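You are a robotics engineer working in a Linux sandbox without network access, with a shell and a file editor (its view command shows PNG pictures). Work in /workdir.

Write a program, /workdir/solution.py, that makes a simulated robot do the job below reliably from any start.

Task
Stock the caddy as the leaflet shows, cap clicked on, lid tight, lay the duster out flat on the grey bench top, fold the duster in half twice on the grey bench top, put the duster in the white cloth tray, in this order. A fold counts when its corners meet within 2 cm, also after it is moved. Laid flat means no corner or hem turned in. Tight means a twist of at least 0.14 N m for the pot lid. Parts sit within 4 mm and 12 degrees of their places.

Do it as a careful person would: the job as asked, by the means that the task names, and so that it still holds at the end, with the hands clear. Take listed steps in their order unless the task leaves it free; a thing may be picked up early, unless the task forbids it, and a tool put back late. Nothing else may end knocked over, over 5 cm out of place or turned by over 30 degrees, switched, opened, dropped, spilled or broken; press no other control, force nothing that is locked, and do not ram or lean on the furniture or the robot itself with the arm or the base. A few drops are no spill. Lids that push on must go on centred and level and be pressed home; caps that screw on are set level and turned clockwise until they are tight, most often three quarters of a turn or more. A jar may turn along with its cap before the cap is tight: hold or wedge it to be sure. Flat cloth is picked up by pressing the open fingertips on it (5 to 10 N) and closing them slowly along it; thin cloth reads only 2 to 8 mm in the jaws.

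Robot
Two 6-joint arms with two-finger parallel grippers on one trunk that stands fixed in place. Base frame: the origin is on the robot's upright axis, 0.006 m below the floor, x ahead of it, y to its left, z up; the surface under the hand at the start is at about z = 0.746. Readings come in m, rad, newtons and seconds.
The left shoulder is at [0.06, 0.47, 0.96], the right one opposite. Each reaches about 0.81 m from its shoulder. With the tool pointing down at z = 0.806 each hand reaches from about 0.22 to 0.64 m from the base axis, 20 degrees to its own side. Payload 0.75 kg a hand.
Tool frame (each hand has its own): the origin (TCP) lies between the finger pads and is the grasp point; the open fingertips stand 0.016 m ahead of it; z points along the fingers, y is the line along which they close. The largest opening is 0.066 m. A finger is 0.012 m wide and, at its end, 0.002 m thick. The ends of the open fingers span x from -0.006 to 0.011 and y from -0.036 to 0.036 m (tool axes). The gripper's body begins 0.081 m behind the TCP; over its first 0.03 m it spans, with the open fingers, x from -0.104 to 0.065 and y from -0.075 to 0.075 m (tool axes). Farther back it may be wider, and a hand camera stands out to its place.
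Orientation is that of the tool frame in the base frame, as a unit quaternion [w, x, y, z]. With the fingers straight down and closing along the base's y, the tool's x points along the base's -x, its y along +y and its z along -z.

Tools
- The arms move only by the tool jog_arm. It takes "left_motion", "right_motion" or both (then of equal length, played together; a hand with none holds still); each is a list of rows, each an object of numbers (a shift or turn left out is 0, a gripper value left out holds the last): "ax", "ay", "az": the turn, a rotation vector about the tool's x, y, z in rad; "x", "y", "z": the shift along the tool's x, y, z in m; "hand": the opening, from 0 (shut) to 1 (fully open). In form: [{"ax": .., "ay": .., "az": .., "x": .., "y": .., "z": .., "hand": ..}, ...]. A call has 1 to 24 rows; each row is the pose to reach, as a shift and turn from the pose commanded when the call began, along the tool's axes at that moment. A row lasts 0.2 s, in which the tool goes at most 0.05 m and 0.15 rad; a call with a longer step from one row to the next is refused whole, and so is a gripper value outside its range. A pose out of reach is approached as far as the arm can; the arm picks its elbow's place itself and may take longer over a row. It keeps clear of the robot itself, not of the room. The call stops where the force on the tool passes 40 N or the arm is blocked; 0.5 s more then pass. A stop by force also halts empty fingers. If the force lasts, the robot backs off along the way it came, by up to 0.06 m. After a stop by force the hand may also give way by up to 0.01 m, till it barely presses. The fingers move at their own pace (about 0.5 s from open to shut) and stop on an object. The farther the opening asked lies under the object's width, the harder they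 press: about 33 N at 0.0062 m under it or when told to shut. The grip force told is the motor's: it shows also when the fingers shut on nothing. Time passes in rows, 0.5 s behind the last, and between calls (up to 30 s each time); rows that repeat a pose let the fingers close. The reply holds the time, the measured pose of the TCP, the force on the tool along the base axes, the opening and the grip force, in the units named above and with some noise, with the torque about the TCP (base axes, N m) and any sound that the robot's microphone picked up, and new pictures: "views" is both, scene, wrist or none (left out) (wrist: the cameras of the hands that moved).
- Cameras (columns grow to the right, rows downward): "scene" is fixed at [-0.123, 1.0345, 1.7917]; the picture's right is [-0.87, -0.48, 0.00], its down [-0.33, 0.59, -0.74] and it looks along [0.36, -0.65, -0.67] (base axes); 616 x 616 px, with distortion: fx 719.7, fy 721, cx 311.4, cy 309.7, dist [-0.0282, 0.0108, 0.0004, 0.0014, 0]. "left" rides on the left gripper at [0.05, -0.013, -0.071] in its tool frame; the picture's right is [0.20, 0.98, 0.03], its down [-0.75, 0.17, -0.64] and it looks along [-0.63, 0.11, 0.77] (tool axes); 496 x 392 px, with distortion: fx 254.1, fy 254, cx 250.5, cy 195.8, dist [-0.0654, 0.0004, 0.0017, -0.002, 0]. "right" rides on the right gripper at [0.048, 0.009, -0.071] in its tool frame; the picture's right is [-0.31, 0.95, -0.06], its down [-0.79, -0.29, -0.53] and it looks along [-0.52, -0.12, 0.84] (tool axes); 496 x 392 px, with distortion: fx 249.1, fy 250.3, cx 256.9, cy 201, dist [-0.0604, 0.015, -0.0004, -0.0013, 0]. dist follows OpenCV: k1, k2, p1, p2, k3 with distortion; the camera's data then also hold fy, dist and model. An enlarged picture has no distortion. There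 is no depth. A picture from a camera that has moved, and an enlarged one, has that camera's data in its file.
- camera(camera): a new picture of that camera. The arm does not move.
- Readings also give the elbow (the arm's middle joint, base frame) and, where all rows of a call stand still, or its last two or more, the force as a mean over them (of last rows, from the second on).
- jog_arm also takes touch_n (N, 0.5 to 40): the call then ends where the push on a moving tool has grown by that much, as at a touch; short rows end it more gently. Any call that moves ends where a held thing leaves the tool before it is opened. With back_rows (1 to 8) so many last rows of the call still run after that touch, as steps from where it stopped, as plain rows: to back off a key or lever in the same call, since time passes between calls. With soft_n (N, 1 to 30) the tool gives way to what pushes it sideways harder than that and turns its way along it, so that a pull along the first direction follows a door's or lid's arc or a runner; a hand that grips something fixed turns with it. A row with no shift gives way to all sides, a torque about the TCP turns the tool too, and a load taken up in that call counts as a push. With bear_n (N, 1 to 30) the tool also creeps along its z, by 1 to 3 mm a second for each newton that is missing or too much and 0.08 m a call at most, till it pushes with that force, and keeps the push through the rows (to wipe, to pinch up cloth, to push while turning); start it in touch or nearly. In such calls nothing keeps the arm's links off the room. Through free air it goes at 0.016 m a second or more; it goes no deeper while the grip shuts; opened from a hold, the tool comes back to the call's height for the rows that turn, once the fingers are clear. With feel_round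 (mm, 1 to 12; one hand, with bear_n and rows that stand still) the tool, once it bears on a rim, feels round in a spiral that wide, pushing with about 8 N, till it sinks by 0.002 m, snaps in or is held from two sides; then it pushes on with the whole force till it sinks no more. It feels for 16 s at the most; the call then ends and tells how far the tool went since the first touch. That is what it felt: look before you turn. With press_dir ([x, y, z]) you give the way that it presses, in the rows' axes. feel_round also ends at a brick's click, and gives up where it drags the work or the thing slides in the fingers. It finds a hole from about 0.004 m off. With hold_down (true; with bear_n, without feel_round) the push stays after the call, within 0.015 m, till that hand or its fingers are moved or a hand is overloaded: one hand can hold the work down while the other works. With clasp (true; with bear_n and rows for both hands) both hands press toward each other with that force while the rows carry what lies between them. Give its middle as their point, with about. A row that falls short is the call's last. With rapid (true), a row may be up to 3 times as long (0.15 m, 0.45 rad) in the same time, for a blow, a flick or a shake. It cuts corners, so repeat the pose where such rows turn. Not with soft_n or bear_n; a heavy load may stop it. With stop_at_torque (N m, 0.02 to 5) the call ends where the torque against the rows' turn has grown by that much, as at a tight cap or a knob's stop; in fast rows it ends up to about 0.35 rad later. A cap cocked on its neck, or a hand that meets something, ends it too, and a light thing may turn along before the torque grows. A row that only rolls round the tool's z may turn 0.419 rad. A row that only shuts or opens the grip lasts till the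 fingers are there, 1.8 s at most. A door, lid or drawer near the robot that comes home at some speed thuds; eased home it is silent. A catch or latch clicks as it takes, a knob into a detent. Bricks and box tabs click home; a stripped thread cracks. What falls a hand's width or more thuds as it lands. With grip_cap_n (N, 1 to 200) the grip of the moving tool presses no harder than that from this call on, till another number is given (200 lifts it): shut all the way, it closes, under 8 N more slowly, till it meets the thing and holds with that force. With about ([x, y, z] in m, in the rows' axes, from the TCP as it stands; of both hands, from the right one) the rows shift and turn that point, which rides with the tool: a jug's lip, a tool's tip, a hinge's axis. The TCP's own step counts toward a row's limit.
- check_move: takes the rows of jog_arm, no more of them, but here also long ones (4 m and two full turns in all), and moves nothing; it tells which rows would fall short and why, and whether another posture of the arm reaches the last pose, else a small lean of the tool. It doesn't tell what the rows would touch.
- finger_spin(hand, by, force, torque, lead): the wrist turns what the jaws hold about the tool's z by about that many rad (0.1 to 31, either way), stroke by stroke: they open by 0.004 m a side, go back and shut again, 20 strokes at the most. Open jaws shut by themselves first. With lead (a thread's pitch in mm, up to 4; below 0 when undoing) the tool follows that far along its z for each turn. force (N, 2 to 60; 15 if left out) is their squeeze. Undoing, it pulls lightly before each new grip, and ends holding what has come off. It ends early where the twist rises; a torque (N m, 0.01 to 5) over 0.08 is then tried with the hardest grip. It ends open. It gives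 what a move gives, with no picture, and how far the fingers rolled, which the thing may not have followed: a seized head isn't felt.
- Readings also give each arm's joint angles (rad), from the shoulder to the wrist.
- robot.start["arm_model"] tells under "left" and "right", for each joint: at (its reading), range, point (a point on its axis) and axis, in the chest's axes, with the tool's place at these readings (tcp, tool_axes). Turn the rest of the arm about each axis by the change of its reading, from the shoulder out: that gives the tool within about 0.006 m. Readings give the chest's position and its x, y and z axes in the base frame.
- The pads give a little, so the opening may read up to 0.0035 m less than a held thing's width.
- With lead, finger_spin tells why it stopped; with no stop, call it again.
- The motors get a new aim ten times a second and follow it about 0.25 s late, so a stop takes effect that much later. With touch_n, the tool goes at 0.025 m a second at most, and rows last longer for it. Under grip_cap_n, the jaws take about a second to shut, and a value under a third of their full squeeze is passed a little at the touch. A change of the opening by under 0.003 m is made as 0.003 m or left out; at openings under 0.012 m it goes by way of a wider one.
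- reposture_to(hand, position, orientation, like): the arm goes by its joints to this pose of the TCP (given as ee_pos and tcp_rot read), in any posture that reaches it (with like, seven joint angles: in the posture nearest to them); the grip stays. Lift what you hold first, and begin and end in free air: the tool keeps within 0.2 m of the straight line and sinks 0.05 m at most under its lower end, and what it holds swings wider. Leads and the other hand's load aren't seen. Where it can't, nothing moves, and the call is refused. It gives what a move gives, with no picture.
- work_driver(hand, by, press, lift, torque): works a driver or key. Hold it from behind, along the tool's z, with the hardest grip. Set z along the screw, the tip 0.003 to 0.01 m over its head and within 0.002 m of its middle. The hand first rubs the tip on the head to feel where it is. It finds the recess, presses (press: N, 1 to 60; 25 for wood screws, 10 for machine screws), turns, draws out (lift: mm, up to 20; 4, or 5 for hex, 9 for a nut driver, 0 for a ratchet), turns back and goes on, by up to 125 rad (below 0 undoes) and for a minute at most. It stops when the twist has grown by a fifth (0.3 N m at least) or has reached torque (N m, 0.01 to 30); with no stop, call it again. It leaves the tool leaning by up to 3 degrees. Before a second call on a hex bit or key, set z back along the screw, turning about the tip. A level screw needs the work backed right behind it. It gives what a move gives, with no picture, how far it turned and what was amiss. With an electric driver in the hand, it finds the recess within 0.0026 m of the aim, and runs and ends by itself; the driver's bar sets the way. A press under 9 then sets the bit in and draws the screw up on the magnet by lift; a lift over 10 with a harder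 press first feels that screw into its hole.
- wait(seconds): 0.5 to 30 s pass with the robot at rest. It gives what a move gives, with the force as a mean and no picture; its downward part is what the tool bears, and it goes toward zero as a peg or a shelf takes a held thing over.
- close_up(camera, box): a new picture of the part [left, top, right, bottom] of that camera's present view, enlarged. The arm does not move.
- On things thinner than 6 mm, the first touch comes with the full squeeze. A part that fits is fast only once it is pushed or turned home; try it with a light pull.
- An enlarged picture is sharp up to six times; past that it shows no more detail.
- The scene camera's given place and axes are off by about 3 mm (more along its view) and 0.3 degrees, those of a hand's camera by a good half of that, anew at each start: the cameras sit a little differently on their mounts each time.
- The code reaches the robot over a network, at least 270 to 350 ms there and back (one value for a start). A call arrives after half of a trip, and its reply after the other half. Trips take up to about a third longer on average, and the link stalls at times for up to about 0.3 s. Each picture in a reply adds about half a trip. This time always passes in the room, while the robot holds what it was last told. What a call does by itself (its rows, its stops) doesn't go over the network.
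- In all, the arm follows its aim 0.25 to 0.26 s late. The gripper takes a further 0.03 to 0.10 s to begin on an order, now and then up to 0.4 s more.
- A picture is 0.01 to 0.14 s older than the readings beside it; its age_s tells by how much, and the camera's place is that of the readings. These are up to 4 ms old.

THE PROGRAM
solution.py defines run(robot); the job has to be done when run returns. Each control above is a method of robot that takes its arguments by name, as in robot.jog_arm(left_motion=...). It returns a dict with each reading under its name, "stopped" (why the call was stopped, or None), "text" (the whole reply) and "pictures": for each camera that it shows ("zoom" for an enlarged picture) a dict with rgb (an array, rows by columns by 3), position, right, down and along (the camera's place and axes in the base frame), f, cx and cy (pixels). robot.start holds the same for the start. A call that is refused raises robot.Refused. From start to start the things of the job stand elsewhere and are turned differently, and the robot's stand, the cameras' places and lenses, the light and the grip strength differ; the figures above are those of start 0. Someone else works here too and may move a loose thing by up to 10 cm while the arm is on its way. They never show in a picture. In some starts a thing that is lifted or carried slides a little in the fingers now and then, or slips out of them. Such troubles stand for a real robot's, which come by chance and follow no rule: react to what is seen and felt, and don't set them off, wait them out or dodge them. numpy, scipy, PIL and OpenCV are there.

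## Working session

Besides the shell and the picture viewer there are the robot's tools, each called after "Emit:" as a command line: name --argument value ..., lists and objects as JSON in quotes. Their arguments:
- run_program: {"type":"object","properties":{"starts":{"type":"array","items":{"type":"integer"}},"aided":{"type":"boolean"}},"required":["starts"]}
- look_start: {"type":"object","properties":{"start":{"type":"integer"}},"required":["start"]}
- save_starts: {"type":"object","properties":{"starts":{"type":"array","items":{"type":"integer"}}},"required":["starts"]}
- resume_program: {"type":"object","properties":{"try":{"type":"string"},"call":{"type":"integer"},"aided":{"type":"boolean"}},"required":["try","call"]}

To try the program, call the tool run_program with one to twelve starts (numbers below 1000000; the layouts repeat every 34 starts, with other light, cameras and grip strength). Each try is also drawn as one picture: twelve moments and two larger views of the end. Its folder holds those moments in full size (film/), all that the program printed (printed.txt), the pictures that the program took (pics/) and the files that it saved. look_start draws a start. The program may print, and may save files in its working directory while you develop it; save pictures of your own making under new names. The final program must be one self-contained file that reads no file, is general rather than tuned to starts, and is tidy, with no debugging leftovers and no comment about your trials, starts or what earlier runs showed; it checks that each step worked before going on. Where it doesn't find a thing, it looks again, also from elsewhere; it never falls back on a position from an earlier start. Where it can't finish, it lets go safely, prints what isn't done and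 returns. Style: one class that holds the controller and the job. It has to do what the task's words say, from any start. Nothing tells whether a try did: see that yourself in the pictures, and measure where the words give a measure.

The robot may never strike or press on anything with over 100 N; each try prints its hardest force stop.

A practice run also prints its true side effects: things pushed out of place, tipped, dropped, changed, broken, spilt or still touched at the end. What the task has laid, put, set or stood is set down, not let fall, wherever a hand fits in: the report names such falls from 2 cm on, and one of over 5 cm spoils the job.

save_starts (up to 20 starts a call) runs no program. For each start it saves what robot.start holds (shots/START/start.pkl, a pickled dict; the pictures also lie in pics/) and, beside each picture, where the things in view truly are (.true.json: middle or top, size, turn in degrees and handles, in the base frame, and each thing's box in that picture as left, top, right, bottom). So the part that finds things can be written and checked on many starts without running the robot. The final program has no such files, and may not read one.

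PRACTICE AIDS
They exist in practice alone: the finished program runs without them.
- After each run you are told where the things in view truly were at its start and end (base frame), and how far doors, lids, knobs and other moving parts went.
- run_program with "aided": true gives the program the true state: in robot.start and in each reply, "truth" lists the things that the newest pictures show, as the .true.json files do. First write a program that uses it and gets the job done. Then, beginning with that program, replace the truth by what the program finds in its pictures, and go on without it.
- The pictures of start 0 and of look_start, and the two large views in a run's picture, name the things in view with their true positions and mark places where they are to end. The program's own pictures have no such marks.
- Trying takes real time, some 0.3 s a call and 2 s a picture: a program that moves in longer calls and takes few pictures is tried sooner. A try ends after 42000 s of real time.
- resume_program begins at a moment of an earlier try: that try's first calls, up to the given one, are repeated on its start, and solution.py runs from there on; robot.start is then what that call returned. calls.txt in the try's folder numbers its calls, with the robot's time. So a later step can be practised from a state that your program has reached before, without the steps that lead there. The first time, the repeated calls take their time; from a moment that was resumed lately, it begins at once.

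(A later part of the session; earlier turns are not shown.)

```bash
cd /workdir && cat tmp/r5.py && ls runs | tail -8 && wc -l src/*.py && cat dev/harness.py
```

```text
MARKS=('seen',)
def experiment(j):
    def stop(*a): raise KeyError('spread')
    j.spread=stop
    j.fold_duster();j.mark('folded')
    j.put_away();j.mark('away')
099_start57
100_start57
101_start57
102_start57
103_start57
104_start57
105_start57
106_start57
   304 src/10_head.py
   450 src/20_vision.py
   193 src/30_control.py
   108 src/35_plan.py
   234 src/40_look.py
   187 src/50_find.py
   532 src/60_stock.py
   794 src/70_cloth.py
   116 src/90_job.py
  2918 total
import pickle, time, os, traceback
np.set_printoptions(suppress=True, linewidth=220, precision=2)
TRUE = dict(caddy='care caddy', can='spray can', pot='grease pot', oil='oil bottle', brush='wire brush', rod='brass rod', stone='polishing stone', cap='can cap', lid='pot lid', duster='duster', tray='white cloth tray', rest='tool rest', bench='grey bench top', leaflet='leaflet')
V = {}
class Dev(Job):
    def __init__(self, robot, state=None):
        self.log = []; self.n = 0; self.truth = {t['name']: t for t in robot.start.get('truth', [])}; self.t0 = time.time()
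        if state is None: Job.__init__(self, robot)
        else:
            self.__dict__.update(pickle.load(open(state, 'rb'))); self.robot = robot; self.now.update(robot.start); self.__dict__.setdefault('going', {h: np.zeros(6) for h in HANDS}); self.__dict__.setdefault('lost', {}); self.__dict__.setdefault('folds', 0); self.clicked = False; self.__dict__.setdefault('pulls', 0); self.__dict__.setdefault('turned_over', False); self.__dict__.setdefault('hangs', 0); self.__dict__.setdefault('smoothed', []); self.__dict__.setdefault('random', np.random.default_rng(0)); self.stocker = 'left'; self.__dict__.setdefault('mishaps', 0); self.__dict__.setdefault('lid_turn', 0); self.__dict__.setdefault('caddy_home', self.place['caddy']); self.grey = {(c, z): self.grey.get((c, z), self.grey.get(c)).copy() for c in self.wide for z in (False, True)}
    def call(self, control, **k):
        t = time.time(); aim = {h: self.aim[h].copy() for h in HANDS}
        r = Job.call(self, control, **k); self.n += 1
        self.truth.update({t['name']: t for t in r.get('truth', [])})
        e = dict(n=self.n, control=control, args=k, reply={a: b for a, b in r.items() if a != 'pictures'}, real=time.time() - t, aim=aim, tool={h: self.tool(h) for h in HANDS}, q=dict(self.q))
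        if 'camera' in k: e['frame'] = self.camera_frame(k['camera']); e['grey'] = self.grey[k['camera'], control == 'close_up'].copy()
        self.log.append(e)
        extra = [l for l in r['text'].split('\n') if not l.startswith(('time', 'left_', 'right_', 'chest', 'left joints', 'right joints', 'stops so far', 'stopped in')) and 'stops so far' not in l and 'of its own' not in l and l.strip() not in ('', 'taken')]
        if extra or r['stopped']: self.note('   >>', control, r['stopped'], '|', ' / '.join(extra))
        return r
    def note(self, *a):
        with open('notes.txt', 'a') as f: print(f"[{self.n} {self.now.get('time')}]", *[round(float(x), 4) if isinstance(x, (float, np.floating)) else x for x in a], file=f)
    def mark(self, name):
        d = {k: v for k, v in self.__dict__.items() if k not in ('robot', 'log', 't0')}; d['now'] = {k: v for k, v in self.now.items() if k != 'pictures'}
        pickle.dump(d, open(f'state_{self.n}_{name}.pkl', 'wb')); self.note('MARK', name, 'real', round(time.time() - self.t0), 'cpu', round(time.process_time()))
        if name == 'seen' and not self.folds and time.time() - self.t0 > V.get('limit', 1e9): raise KeyError('time')
    def true(self, name):
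        t = self.truth.get(TRUE[name]) or self.truth.get('cloth tray' if name == 'tray' else '')
        return t
    def adopt_truth(self, names=('can','pot','oil','cap','lid','tray','rest','leaflet')):
        c = self.true('caddy'); self.off = self.place['caddy'][:3, 3] - (np.array(c['centre']) - [0, 0, .015])
        for n in names:
            t = self.truth.get('cloth tray') if n == 'tray' else self.true(n)
            if t is None: continue
            p = np.array(t['centre']) + self.off; p[2] = self.level; R = about_z(np.radians(t.get('yaw', 0)))
            if n == 'leaflet': p = p - R @ [0, .085, 0]
            self.place[n] = pose(R, p)
    def to_true(self):
        c = self.caddy0; return pose(about_z(np.radians(c[0]['yaw'])), np.array(c[0]['centre']) - [0, 0, .015]) @ inverse(c[1])
    def miss(self, name, frame):
        if not hasattr(self, 'caddy0'): self.caddy0 = (self.true('caddy'), self.place['caddy'])
        t = self.truth.get('cloth tray') if name == 'tray' else self.true(name)
        if not t or not self.caddy0[0]: return ''
        c = np.array(t['centre']); mine = carry(self.to_true(), self.extent(name, frame).mean(0))
        return 'vs truth', ((mine - c) * 1000).round(1).tolist(), t.get('yaw'), t.get('tilt')
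    def draw(self, view, outline, frame, tag):
        im = (view['image'] * 150).clip(0, 255).astype(np.uint8)[..., ::-1].copy()
        for o, f in zip(*((outline, frame) if isinstance(outline, list) else ([outline], [frame]))):
            for e in o(carry(inverse(f), view['eye'])):
                for p in project(view, carry(f, e[0])): cv2.circle(im, tuple(int(v) for v in np.clip(p, -9, 9999) + .5), 1, (255, 0, 255), -1)
        cv2.imwrite(f'fit_{self.n:03d}_{len(os.listdir(".")):03d}_{tag}.jpg', im)
    def cloth_note(self, views, rim, tag='cloth'):
        d = self.true('duster'); c = np.r_[(rim.min(0) + rim.max(0))[:2] / 2, self.level]; H = .26; cell = .0013
        g = level_grid(c, H, cell)[::-1, ::-1].transpose(1, 0, 2); ims = [sample(v['image'], project(v, g)) for v in views]; im = (np.where((g[..., 1:2] > c[1]), ims[0], ims[-1]) * 150).clip(0, 255).astype(np.uint8)[..., ::-1].copy()
        P = lambda p: (int((H - p[1] + c[1]) / cell + .5), int((H - p[0] + c[0]) / cell + .5))
        for p in rim[::4]: im[min(P(p)[1], len(im) - 1), min(P(p)[0], len(im) - 1)] = (255, 0, 255)
        for t, b, a, s in rim_corners(rim): cv2.putText(im, f'{s:.1f}', P(t - .012 * (a + b)), 0, .35, (255, 255, 255))
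        box = rim_box(rim); own = []
        if d:
            own = carry(inverse(self.to_true()), np.array(d['own_corners']))
            for i, p in enumerate(own): cv2.circle(im, P(p), 2, (255, 0, 0), -1); cv2.putText(im, str(i), P(p), 0, .4, (255, 0, 0))
            own = ((own - self.level * UP) * 1000).round().astype(int).tolist()
        cv2.putText(im, f'{os.getcwd()[-11:]} {self.n} {d and d.get("lies_open")}', (3, 14), 0, .45, (255, 255, 255))
        cv2.imwrite(f'fit_{self.n:03d}_{tag}.jpg', im)
        self.note(tag, 'area', round(ring_area(rim) / .0972, 3), 'sides', (length(np.roll(box, -1, 0) - box) * 1000).round(), 'dent', round(1000 * length(even_ring(box)[:, None] - rim).min(1).max()), '|', d and (d.get('lies_open'), round(1000 * (d['top_z'] - self.caddy0[0]['centre'][2] + .015))), own, own and d['lies_open'] < .6 and ('GAP', [int(length(np.array(own[a]) - own[b])) for a, b in ((0, 3), (1, 2), (0, 1), (2, 3), (0, 2), (1, 3))]) or '')
    def own(self):
        d = self.true('duster')
        return d and ((carry(inverse(self.to_true()), np.array(d['own_corners'])) - self.level * UP) * 1000).round().astype(int).tolist()
    def in_tool(self, h):
        o = self.own()
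        if o: p = carry(inverse(self.tips(h)), np.array(o) / 1000 + self.level * UP); return (p[length(p) < .08] * 1000).round().astype(int).tolist()
    def snap(self, tag, p, s=(.11, .11, .04)):
        if V.get('snap', 1): self.look('scene', p + box_corners(s)); self.note('   SNAP', tag, self.own(), [self.width(h) for h in HANDS], [int((self.tips(h)[2, 3] - self.level) * 1e3) for h in HANDS])
    def peek(self, h, *a):
        p, q = (carry(self.tool(k), hand_points(round(self.width(k), 3))) for k in HANDS)
        if V.get('snap', 1): self.look(h)
        self.note('   SNAP' if V.get('snap', 1) else '   peek', h, self.own(), self.width(h), round(length(p[:, None] - q).min() * 1000), self.force(h), *a)
    def done(self): pickle.dump(self.log, open('log.pkl', 'wb'))
def find_state(robot):
    import glob
    if not robot.start.get('time'): return None
    best = []
    for f in glob.glob('/workdir/runs/*/state_*.pkl'):
        if not any(k in f for k in globals().get('MARKS', ('stocked',))): continue
        now = pickle.load(open(f, 'rb'))['now']
        best.append((abs(now['time'] - robot.start['time']) * .002 + sum(length(np.array(now[h + '_ee_pos']) - robot.start[h + '_ee_pos']) for h in HANDS), -os.path.getmtime(f), f))
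    open('notes.txt', 'a').write(f'STATE {min(best)}\n')
    return min(best)[2]
def run(robot):
    job = Dev(robot, globals().get('STATE') or find_state(robot))
    try: experiment(job)
    except Exception: job.note(traceback.format_exc()); print(traceback.format_exc()[-600:])
    finally: job.done()
def next_variant():
    L = open('/workdir/tmp/queue.txt').read().strip().split('\n'); open('/workdir/tmp/queue.txt', 'w').write('\n'.join(L[1:] + L[:1]))
    open('notes.txt', 'a').write('VARIANT ' + L[0] + '\n'); return eval('dict(' + L[0] + ')')
def at_call(j, run, n):
    j.n = n
    for h in HANDS: j.q[h] = j.read_joints(h)
    j.aim = [e for e in pickle.load(open(f'/workdir/runs/{run}/log.pkl', 'rb')) if e['n'] == n + 1][0]['aim']
```

```bash
cd /workdir && cat src/10_head.py && cat src/90_job.py
```

```text
"""Stock the mould care caddy, then spread, fold and put away the duster.

All lengths are in metres and all poses are 4 x 4 matrices.  The work frame is
the base frame as the scene camera sees it; both arms are calibrated into it by
looking at the caddy, whose shape is known.
"""
import functools
import itertools

import cv2
import numpy as np
from scipy import ndimage
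from scipy.optimize import least_squares

EX, EY, UP = np.eye(3)
HANDS = ("left", "right")
OTHER = {"left": "right", "right": "left"}

# The arms.  The left one counts its three rolling joints the other way round.
SENSE = {"left": -1.0, "right": 1.0}
SHOULDER = {"left": np.array([0.06, 0.47, 0.96]), "right": np.array([0.06, -0.47, 0.96])}
UPPER_ARM, FOREARM, HAND_LENGTH, ELBOW_SET = 0.30586, 0.3, 0.19975, 0.19595
JOINTS = [0, 1, 3, 4, 5, 6]
JOINT_LOW = np.array([-2.2, -1.2, 0.5, -2.85, 0.22, -2.85])
JOINT_HIGH = np.array([2.2, 1.14, 2.72, 2.85, 2.0, 2.85])
SWEEP_RANGE = np.array([[-2.2, -1.2, 0.6, -2.92, 0.15, -2.92], [2.2, 1.18, 2.79, 2.92, 2.03, 2.92]])
JOINT_SPARE = np.array([0.5, 0.075, 0.15, 0.18, 0.15, 0.18])
FRICTION_LAG = np.array([0.0025, 0.012, 0.0075, 0.005, 0.004, 0.0035])
GRAVITY_LAG = np.array([0.0, 0.01, 0.008, 0.0, 0.003, 0.0])
STIFFNESS = np.array([150.0, 265.0, 227.0, 78.0, 37.0, 10.0])
PLATFORM_EDGE, PLATFORM_TOP = 0.172, 0.885
OPENING = 0.066
TIP = 0.016
TIPS = np.array([0.003, 0.0, TIP])
PADS = np.array([0.003, 0.0, 0.01])

# The things.  Each has its origin in the middle of its foot and z along its axis.
BENCH_HEIGHT = 0.74
BENCH_SIZE = (1.18, 0.68)
TRAY_SIZE, TRAY_FLOOR = (0.24, 0.19, 0.025), 0.004
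DUSTER_SIZE = np.array([0.272, 0.354, 0.0])
DUSTER_AREA = DUSTER_SIZE[0] * DUSTER_SIZE[1]
HEM_INSET, END_INSET = 0.03, 0.02
ANY_WAY = np.array([[np.cos(angle), np.sin(angle), 0.0] for angle in np.arange(6) * np.pi / 6])
# The swing that sets the hanging duster down: the hands' lead over the landing place, and their height less the duster's.
SWING = [(-0.086, -0.002), (-0.026, -0.002), (0.034, -0.002), (-0.002, -0.029), (-0.038, -0.057), (-0.064, -0.093),
         (-0.082, -0.115), (-0.094, -0.129)]
WHIP = [(-0.15, 0.0), (-0.075, -0.005), (-0.013, -0.003), (-0.092, -0.034), (-0.087, -0.105), (-0.115, -0.14)]
# The hands' way down to a hem's place: how far back, how high, how much the duster hangs, the twist.
LAYING = [(0.14, 0.13, 1.0), (0.09, 0.08, 0.85, 0.18), (0.025, 0.055, 0.5, 0.18)]
# The stops of a hand that comes from the duster's side: the place of its lower fingertip (from a corner along that side,
# inward and up), its opening, how far it points ahead and down, and how far it has turned over.
ENTRY = np.array([(*spot, 0.05, -0.3, 0.68, 0.0) for spot in [
    (0.1, -0.027, 0.033), (0.1, -0.017, 0.008), (0.1, -0.012, 0.005), (0.1, 0.023, 0.005), (0.085, 0.023, 0.003),
    (END_INSET, 0.019, 0.003)]])
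LEAVING = np.array([(0.0, 0.0, 0.0, 0.0), (0.0, 0.0, 0.0, 0.014), (0.0, 0.0, 0.0, 0.024), (0.0, -0.02, 0.01, 0.024),
                    (0.0, -0.04, 0.06, 0.024)]) @ np.eye(4, 7)
# The duster's rim with no, one and two folds: its least and most length and width, and its deepest dent.
FOLDED = [((0.343, 0.261), (0.374, 0.292), 0.013), ((0.338, 0.118), (0.37, 0.147), 0.018), ((0.16, 0.122), (0.19, 0.156), 0.018)]
REST_SIZE = (0.08, 0.13, 0.012)
REST_PLATE, REST_RAIL, RAIL_AT = (0.08, 0.13, 0.004), (0.008, 0.13, 0.012), 0.028
LEAFLET_WIDTH = 0.42
LEAFLET_RISE = np.array([0.0, 0.146, 0.267])
CADDY_SIZE = (0.19, 0.096, 0.03)
BOXES = {"caddy": CADDY_SIZE, "tray": TRAY_SIZE, "rest": REST_SIZE, "duster": (0.19, 0.19, 0.055)}
HOLES = {"pot": (0.058, 0.018, 0.023), "oil": (-0.005, 0.018, 0.01485),
         "can": (-0.064, 0.018, 0.01835), "stone": (0.058, -0.031, 0.00935),
         "rod": (-0.005, -0.031, 0.00785), "brush": (-0.064, -0.031, 0.00835)}
RADIUS = {"can": 0.0175, "oil": 0.014, "pot": 0.022, "cap": 0.0175, "lid": 0.0235,
          "brush": 0.007, "rod": 0.006, "stone": 0.006}
HEIGHT = {"can": 0.101, "oil": 0.1, "pot": 0.052, "cap": 0.027, "lid": 0.0125,
          "brush": 0.112, "rod": 0.11, "stone": 0.1}
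GRIP_AT = {"can": 0.064, "oil": 0.046, "pot": 0.037, "cap": 0.014, "lid": 0.009,
           "brush": 0.072, "rod": 0.086, "stone": 0.078}
TOW_AT, TOW_LAG = {"can": 0.054, "lid": 0.006}, 0.025
LOW_GRIP_AT = {"brush": 0.038, "rod": 0.048, "stone": 0.042}
# The parts in the leaflet's order: their hole, and the heights of their foot when it
# is home, when it meets the rim and when it is clear of what it goes into or onto.
SEATS = {"can": ("can", 0.007, 0.03, 0.03), "oil": ("oil", 0.007, 0.03, 0.03),
         "pot": ("pot", 0.007, 0.03, 0.03), "cap": ("can", 0.087, 0.094, 0.108),
         "lid": ("pot", 0.0535, 0.059, 0.059), "brush": ("brush", 0.007, 0.03, 0.03),
         "rod": ("rod", 0.007, 0.03, 0.03), "stone": ("stone", 0.007, 0.03, 0.03)}
STANDING = ("leaflet", "duster", "tray", "rest", "lid", "cap", "can", "oil", "pot")
LEANS = (0.0, 0.2, -0.2, 0.35, -0.4, 0.5, 0.65, 0.8, 0.95)
# Coloured bands: radius, from, to, colour, whether the lower and the upper face have it too.
BANDS = {"can": [(0.0176, 0.025, 0.074, "green", False, False), (0.005, 0.101, 0.101, "any", False, True)],
         "oil": [(0.014, 0.001, 0.058, "orange", True, True)],
         "pot": [(0.017, 0.052, 0.052, "yellow", False, True)],
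         "cap": [(0.0175, 0.0, 0.0265, "green", True, True)],
         "lid": [(0.0235, 0.0, 0.012, "red", True, True)]}
# The bars: number of sides, length of the sided part, its colour.
BARS = {"brush": (8, 0.08, "red"), "rod": (6, 0.11, "brass"), "stone": (4, 0.1, "slate")}
NOZZLE = [(0.0078, 0.069, 0.078, "black", True, True), (0.0017, 0.088, 0.1, "black", False, True)]
POT_WALL = [(0.0216, 0.001, 0.036, "any", True, False)]
BRISTLES = [(0.0062, 0.086, 0.112, "brass", False, True)]
# Colours after white balance: hue and its tolerance in degrees, least saturation.
HUES = {"blue": (216, 26, 0.28), "green": (136, 32, 0.2), "red": (1, 22, 0.33),
        "orange": (28, 19, 0.38), "yellow": (42, 21, 0.21), "wood": (34, 24, 0.2), "brass": (42, 21, 0.56),
        "cloth": (38, 30, 0.3)}
LOOK_ALIKES = (("can", "cap"), ("oil", "pot", "rest", "rod"), ("pot", "duster"), ("lid", "brush"))


# ---------------------------------------------------------------- geometry

def unit(v):
    v = np.asarray(v, float)
    return v / (np.linalg.norm(v, axis=-1, keepdims=True) + 1e-12)


def length(v):
    return np.linalg.norm(v, axis=-1)


def flat(v):
    return np.asarray(v) * [1.0, 1.0, 0.0]


def bearing(v):
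    return np.arctan2(v[1], v[0])


def heading(angle):
    return np.stack([np.cos(angle), np.sin(angle), np.zeros_like(angle, float)], -1)


def wrap(angle):
    return (angle + np.pi) % (2 * np.pi) - np.pi


def ramp(value, start, end):
    return np.clip((value - start) / (end - start), 0.0, 1.0)


def turn(vector):
    return cv2.Rodrigues(np.array(vector, float))[0]


def turn_vector(rotation):
    axis = (rotation - rotation.T)[[2, 0, 1], [1, 2, 0]] / 2
    cosine = (np.trace(rotation) - 1) / 2
    if cosine < -0.9:
        return cv2.Rodrigues(np.array(rotation))[0].ravel()
    return unit(axis) * np.arctan2(length(axis), cosine) if length(axis) > 1e-4 else axis


def about_z(angle):
    c, s = np.cos(angle), np.sin(angle)
    return np.array([[c, -s, 0.0], [s, c, 0.0], [0.0, 0.0, 1.0]])


def about_y(angle):
    c, s = np.cos(angle), np.sin(angle)
    return np.array([[c, 0.0, s], [0.0, 1.0, 0.0], [-s, 0.0, c]])


def swing(start, end):
    """The shortest rotation that takes one direction to another."""
    axis = np.cross(unit(start), unit(end))
    return turn(unit(axis) * np.arctan2(length(axis), unit(start) @ unit(end)))


def pose(rotation, place):
    result = np.eye(4)
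    result[:3, :3], result[:3, 3] = rotation, place
    return result


def inverse(frame):
    return pose(frame[:3, :3].T, -frame[:3, 3] @ frame[:3, :3])


def carry(frame, points):
    return np.asarray(points) @ frame[:3, :3].T + frame[:3, 3]


def shifted(frame, by):
    return pose(frame[:3, :3], frame[:3, 3] + by)


def hinge(rotation, pivot):
    return pose(rotation, pivot - rotation @ pivot)


def nudge(six):
    return pose(turn(six[:3]), six[3:6])


def six_of(frame):
    return np.r_[turn_vector(frame[:3, :3]), frame[:3, 3]]


def between(start, end, part):
    return start @ nudge(part * six_of(inverse(start) @ end))


def pointing_down(yaw, lean=0.0, toward=None):
    """A tool orientation: the camera faces along yaw, the fingers lean toward a bearing."""
    side = np.cross(heading(yaw if toward is None else toward), UP)
    return turn(lean * side) @ about_z(yaw) @ np.diag([-1.0, 1.0, -1.0])


def box_corners(size):
    """The corners of a box that stands on the origin, the upper four first, clockwise."""
    signs = [(1, 1), (1, -1), (-1, -1), (-1, 1)]
    return np.array([[x / 2, y / 2, z] for z in (1, 0) for x, y in signs]) * size


def segment_gap(points, start, end):
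    along = end - start
    part = np.clip(((points - start) * along).sum(-1) / ((along ** 2).sum(-1) + 1e-12), 0, 1)
    return length(points - start - part[..., None] * along)


def arm_frames(hand, q):
    """The elbow's place and the tool's pose at these joint angles."""
    sense = SENSE[hand]
    waist = about_z(sense * q[0])
    forearm = waist @ about_y(q[1] + q[2])
    tool = forearm @ about_z(sense * q[3]) @ about_y(q[4]) @ about_z(sense * q[5])
    elbow = SHOULDER[hand] + UPPER_ARM * waist @ about_y(q[1] + ELBOW_SET)[:, 2]
    return elbow, pose(tool, elbow + FOREARM * forearm[:, 2] + HAND_LENGTH * tool[:, 2])


def forward(hand, q):
    return arm_frames(hand, q)[1]


def backward(hand, tool):
    """Joint angles for a tool pose, elbow up; out of reach the arm comes out straight."""
    sense = SENSE[hand]
    wrist = tool[:3, 3] - HAND_LENGTH * tool[:3, 2] - SHOULDER[hand]
    cosine = (wrist @ wrist - UPPER_ARM ** 2 - FOREARM ** 2) / (2 * UPPER_ARM * FOREARM)
    bend = np.arccos(min(max(cosine, -1.0), 1.0))
    rise = (np.arctan2(np.hypot(wrist[0], wrist[1]), wrist[2])
            - np.arctan2(FOREARM * np.sin(bend), UPPER_ARM + FOREARM * np.cos(bend)))
    rest = (about_z(bearing(wrist)) @ about_y(rise + bend)).T @ tool[:3, :3]
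    return np.array([sense * bearing(wrist), rise - ELBOW_SET, bend + ELBOW_SET,
                     sense * bearing(rest[:, 2]), np.arccos(min(max(rest[2, 2], -1.0), 1.0)),
                     sense * np.arctan2(rest[2, 1], -rest[2, 0])])


def joint_rates(hand, q, point=(0.0, 0.0, 0.0)):
    """How the tool turns, and a point that rides with it moves, with each joint."""
    here = forward(hand, q)
    moved = [forward(hand, q + 1e-5 * step) for step in np.eye(6)]
    return np.array([np.r_[turn_vector(tool[:3, :3] @ here[:3, :3].T), carry(tool, point) - carry(here, point)]
                     for tool in moved]).T / 1e-5


def joint_room(q):
    """How far a posture stays inside the range that the arm works well in."""
    return min((q - JOINT_LOW).min(), (JOINT_HIGH - q).min())


@functools.lru_cache(maxsize=None)
def hand_points(width):
    """Points on the hand's surface, in tool axes, at this opening."""
    sections = np.array([(-0.06, -0.026, 0.027, 0.007, 0.028), (-0.04, -0.026, 0.027, 0.007, 0.026),
                         (-0.02, -0.017, 0.016, 0.004, 0.019), (-0.003, -0.009, 0.012, 0.0, 0.01),
                         (0.007, -0.005, 0.01, 0.0, 0.005), (TIP, 0.0, 0.007, 0.0, 0.002)])
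    half = []
    for z in np.arange(TIP, -0.06, -0.0065):
        back, front, inner, outer = (np.interp(z, sections[:, 0], column) for column in sections.T[1:])
        half += [(x, width / 2 + outer, z) for x in np.linspace(back, front, int((front - back) / 0.008) + 2)]
        half += [(x, width / 2 + y, z) for x in (back, front) for y in (inner, (inner + outer) / 2)]
    half += itertools.product((-0.022, 0.0, 0.022), (0.0, 0.025, 0.05, 0.076), (-0.073, -0.098))
    half += itertools.product((0.045, 0.064), (0.0, 0.027), (-0.072, -0.09))
    half += [(x, y, z) for y in (0.0, 0.025) for x, z in
             [(-0.04, -0.086), (-0.07, -0.112), (-0.09, -0.103), (-0.106, -0.096), (-0.116, -0.118),
              (-0.075, -0.137), (-0.035, -0.17), (0.03, -0.17)]]
    return np.vstack([half, np.array(half) * [1, -1, 1]])


def grip_of(along, lean, ahead=0.0):
    """The pose in the tool's frame of a thing that is held so far from its foot, at this lean."""
    rotation = about_y(lean) @ np.diag([-1.0, 1.0, -1.0])
    return pose(rotation, PADS + ahead * UP - along * rotation[:, 2])


def body_points(name):
    """Points on the surface of a round thing."""
    ring = RADIUS[name] * heading(np.arange(8) * np.pi / 4)
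    return np.vstack([ring + part * HEIGHT[name] * UP for part in (0.0, 0.25, 0.5, 0.75, 1.0)])


def distance_to(name, frame, points):
    """How far points are from a thing; below zero inside it."""
    x, y, z = carry(inverse(frame), points).T
    if name in RADIUS:
        radius = RADIUS[name] + 0.001 * (name in BARS)
        if name == "oil":
            radius = np.interp(z, (0.06, 0.072, 0.081, 0.084), (radius, 0.009, 0.009, 0.005))
        gaps = [np.hypot(x, y) - radius, z - HEIGHT[name], -z]
    elif name == "leaflet":
        slope = unit(LEAFLET_RISE)
        gaps = [np.abs(x) - LEAFLET_WIDTH / 2, z * slope[1] - y * slope[2] - 0.005, z - LEAFLET_RISE[2]]
    else:
        size = BOXES[name]
        gaps = [np.abs(x) - size[0] / 2, np.abs(y) - size[1] / 2, z - size[2]]
        if name == "rest":
            gaps[2] = np.clip(np.abs(np.abs(x) - RAIL_AT) - REST_RAIL[0] / 2, gaps[2], z - REST_PLATE[2])
        elif name == "tray":
            gaps[2] = np.clip(-np.maximum(*gaps[:2]) - 0.004, gaps[2], z - 0.004)
    return np.linalg.norm(np.maximum(gaps, 0), axis=0) + np.minimum(np.max(gaps, 0), 0)

    # ------------------------------------------------------------ the job

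    def recover(self):
        """After a mishap: note what the hands have lost, and raise them."""
        self.call("wait", seconds=1.0)
        if self.site is not None:
            self.shed_duster()
        for hand in HANDS:
            if self.held[hand] and not self.holds(hand, self.held[hand][0]):
                self.lost[self.held[hand][0]] = flat(self.load_pose(hand)[:3, 3]) + self.level * UP
                self.held[hand] = None
            if not self.held[hand]:
                self.set_jaws(hand, self.width(hand) + 0.012)
            tool = self.tool(hand)
            tips = carry(tool, TIPS)
            if tips[2] < self.level + 0.15:
                self.slide(hand, self.within_reach(hand, tool[:3, :3], flat(tips) + (self.level + 0.17) * UP))
        if "caddy" in self.lost:
            self.refind_caddy()
            del self.lost["caddy"]

    def achieve(self, step, tries):
        """Do a step, again if something goes wrong."""
        for self.mishaps in range(tries):
            try:
                if self.mishaps:
                    self.recover()
                return step()
            except (RuntimeError, self.robot.Refused) as error:
                self.note('FAILED', getattr(step, '__name__', None) or step.args, error)  #D
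                trouble = error
        raise RuntimeError(trouble)

    def prepare(self):
        """Find the things and calibrate the arms."""
        self.find_caddy()
        self.find_bench()
        self.survey(STANDING, self.bench[:3, 3], 1)
        for hand in (OTHER[self.stocker], self.stocker):
            self.travel(OTHER[hand], self.resting_posture(OTHER[hand], away_from=self.caddy_corners() + 0.2 * UP))
            if not self.calibrate(hand):
                raise RuntimeError(f"the {hand} hand's camera doesn't see the caddy")
        if self.refind_caddy() > 0.004:
            raise RuntimeError("the caddy was moved")
        missing = [name for name in STANDING if name not in self.place]
        if missing:
            self.survey(missing, self.place["caddy"][:3, 3] / 2 + self.bench[:3, 3] / 2 - 0.1 * EX, 8)

    def locate(self, name):
        """Find a thing whose place is not known."""
        near = self.lost.get(name, self.bench[:3, 3])
        if name in BARS:
            if name not in self.lost and "rest" not in self.place:
                self.locate("rest")
            near = self.lost.pop(name, None)
            self.find_bars([bar for bar in BARS if bar not in self.seated],
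                           self.place["rest"][:3, 3] if near is None else near)
        else:
            self.survey([name], near, 9 + 5 * self.mishaps)
        if name not in self.place:
            raise RuntimeError(f"the {name} was not found")

    def stock(self, name):
        hand, helper = self.stocker, OTHER[self.stocker]
        for _ in range(8):
            if name in self.seated:
                return self.check_seat(name)
            if self.held[hand]:
                self.fit_in(hand)
            elif self.held[helper]:
                (self.hand_over if name in BARS else self.put_aside)(helper)
            elif name in self.place:
                (self.fetch_bar if name in BARS else self.fetch)(name)
            else:
                self.locate(name)
        raise RuntimeError(f"the {name} is not in its place")

    def withdraw(self):
        """Set down what the hands still hold and take them clear of the work."""
        self.recover()
        for hand in HANDS:
            if self.held[hand]:
                self.put_aside(hand)
        self.park(np.vstack([self.extent(name) for name in self.place] or [self.level * UP]))

    def steps(self):
        """The job's steps in their order: what is to be done, the method for it and its number of tries."""
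        yield "find the things", self.prepare, 4
        for name in SEATS:
            yield f"put the {name} in its place", functools.partial(self.stock, name), 14
            if name == "lid":
                yield "tighten the lid", self.tighten_lid, 4
        yield "make room for the duster", self.clear_site, 4
        yield "lay out and fold the duster", self.fold_duster, 12
        yield "put the duster in the tray", self.put_away, 5
        yield "put the caddy back", self.return_caddy, 2

    def work(self):
        steps = list(self.steps())
        try:
            while steps:
                self.achieve(*steps[0][1:])
                self.mark({13: 'cal', 7: 'tight', 4: 'stocked', 3: 'site', 2: 'folded', 1: 'away', 0: 'end'}.get(len(steps) - 1, 'part'))  #D
                del steps[0]
        except Exception as error:
            self.note(traceback.format_exc())  #D
            print(f"Stopped: {error}. Not done: {'; '.join(step[0] for step in steps)}.")
        try:
            self.achieve(self.withdraw, 3)
        except RuntimeError as error:
            print(f"The hands are not clear: {error}.")


def run(robot):
    Job(robot).work()
```

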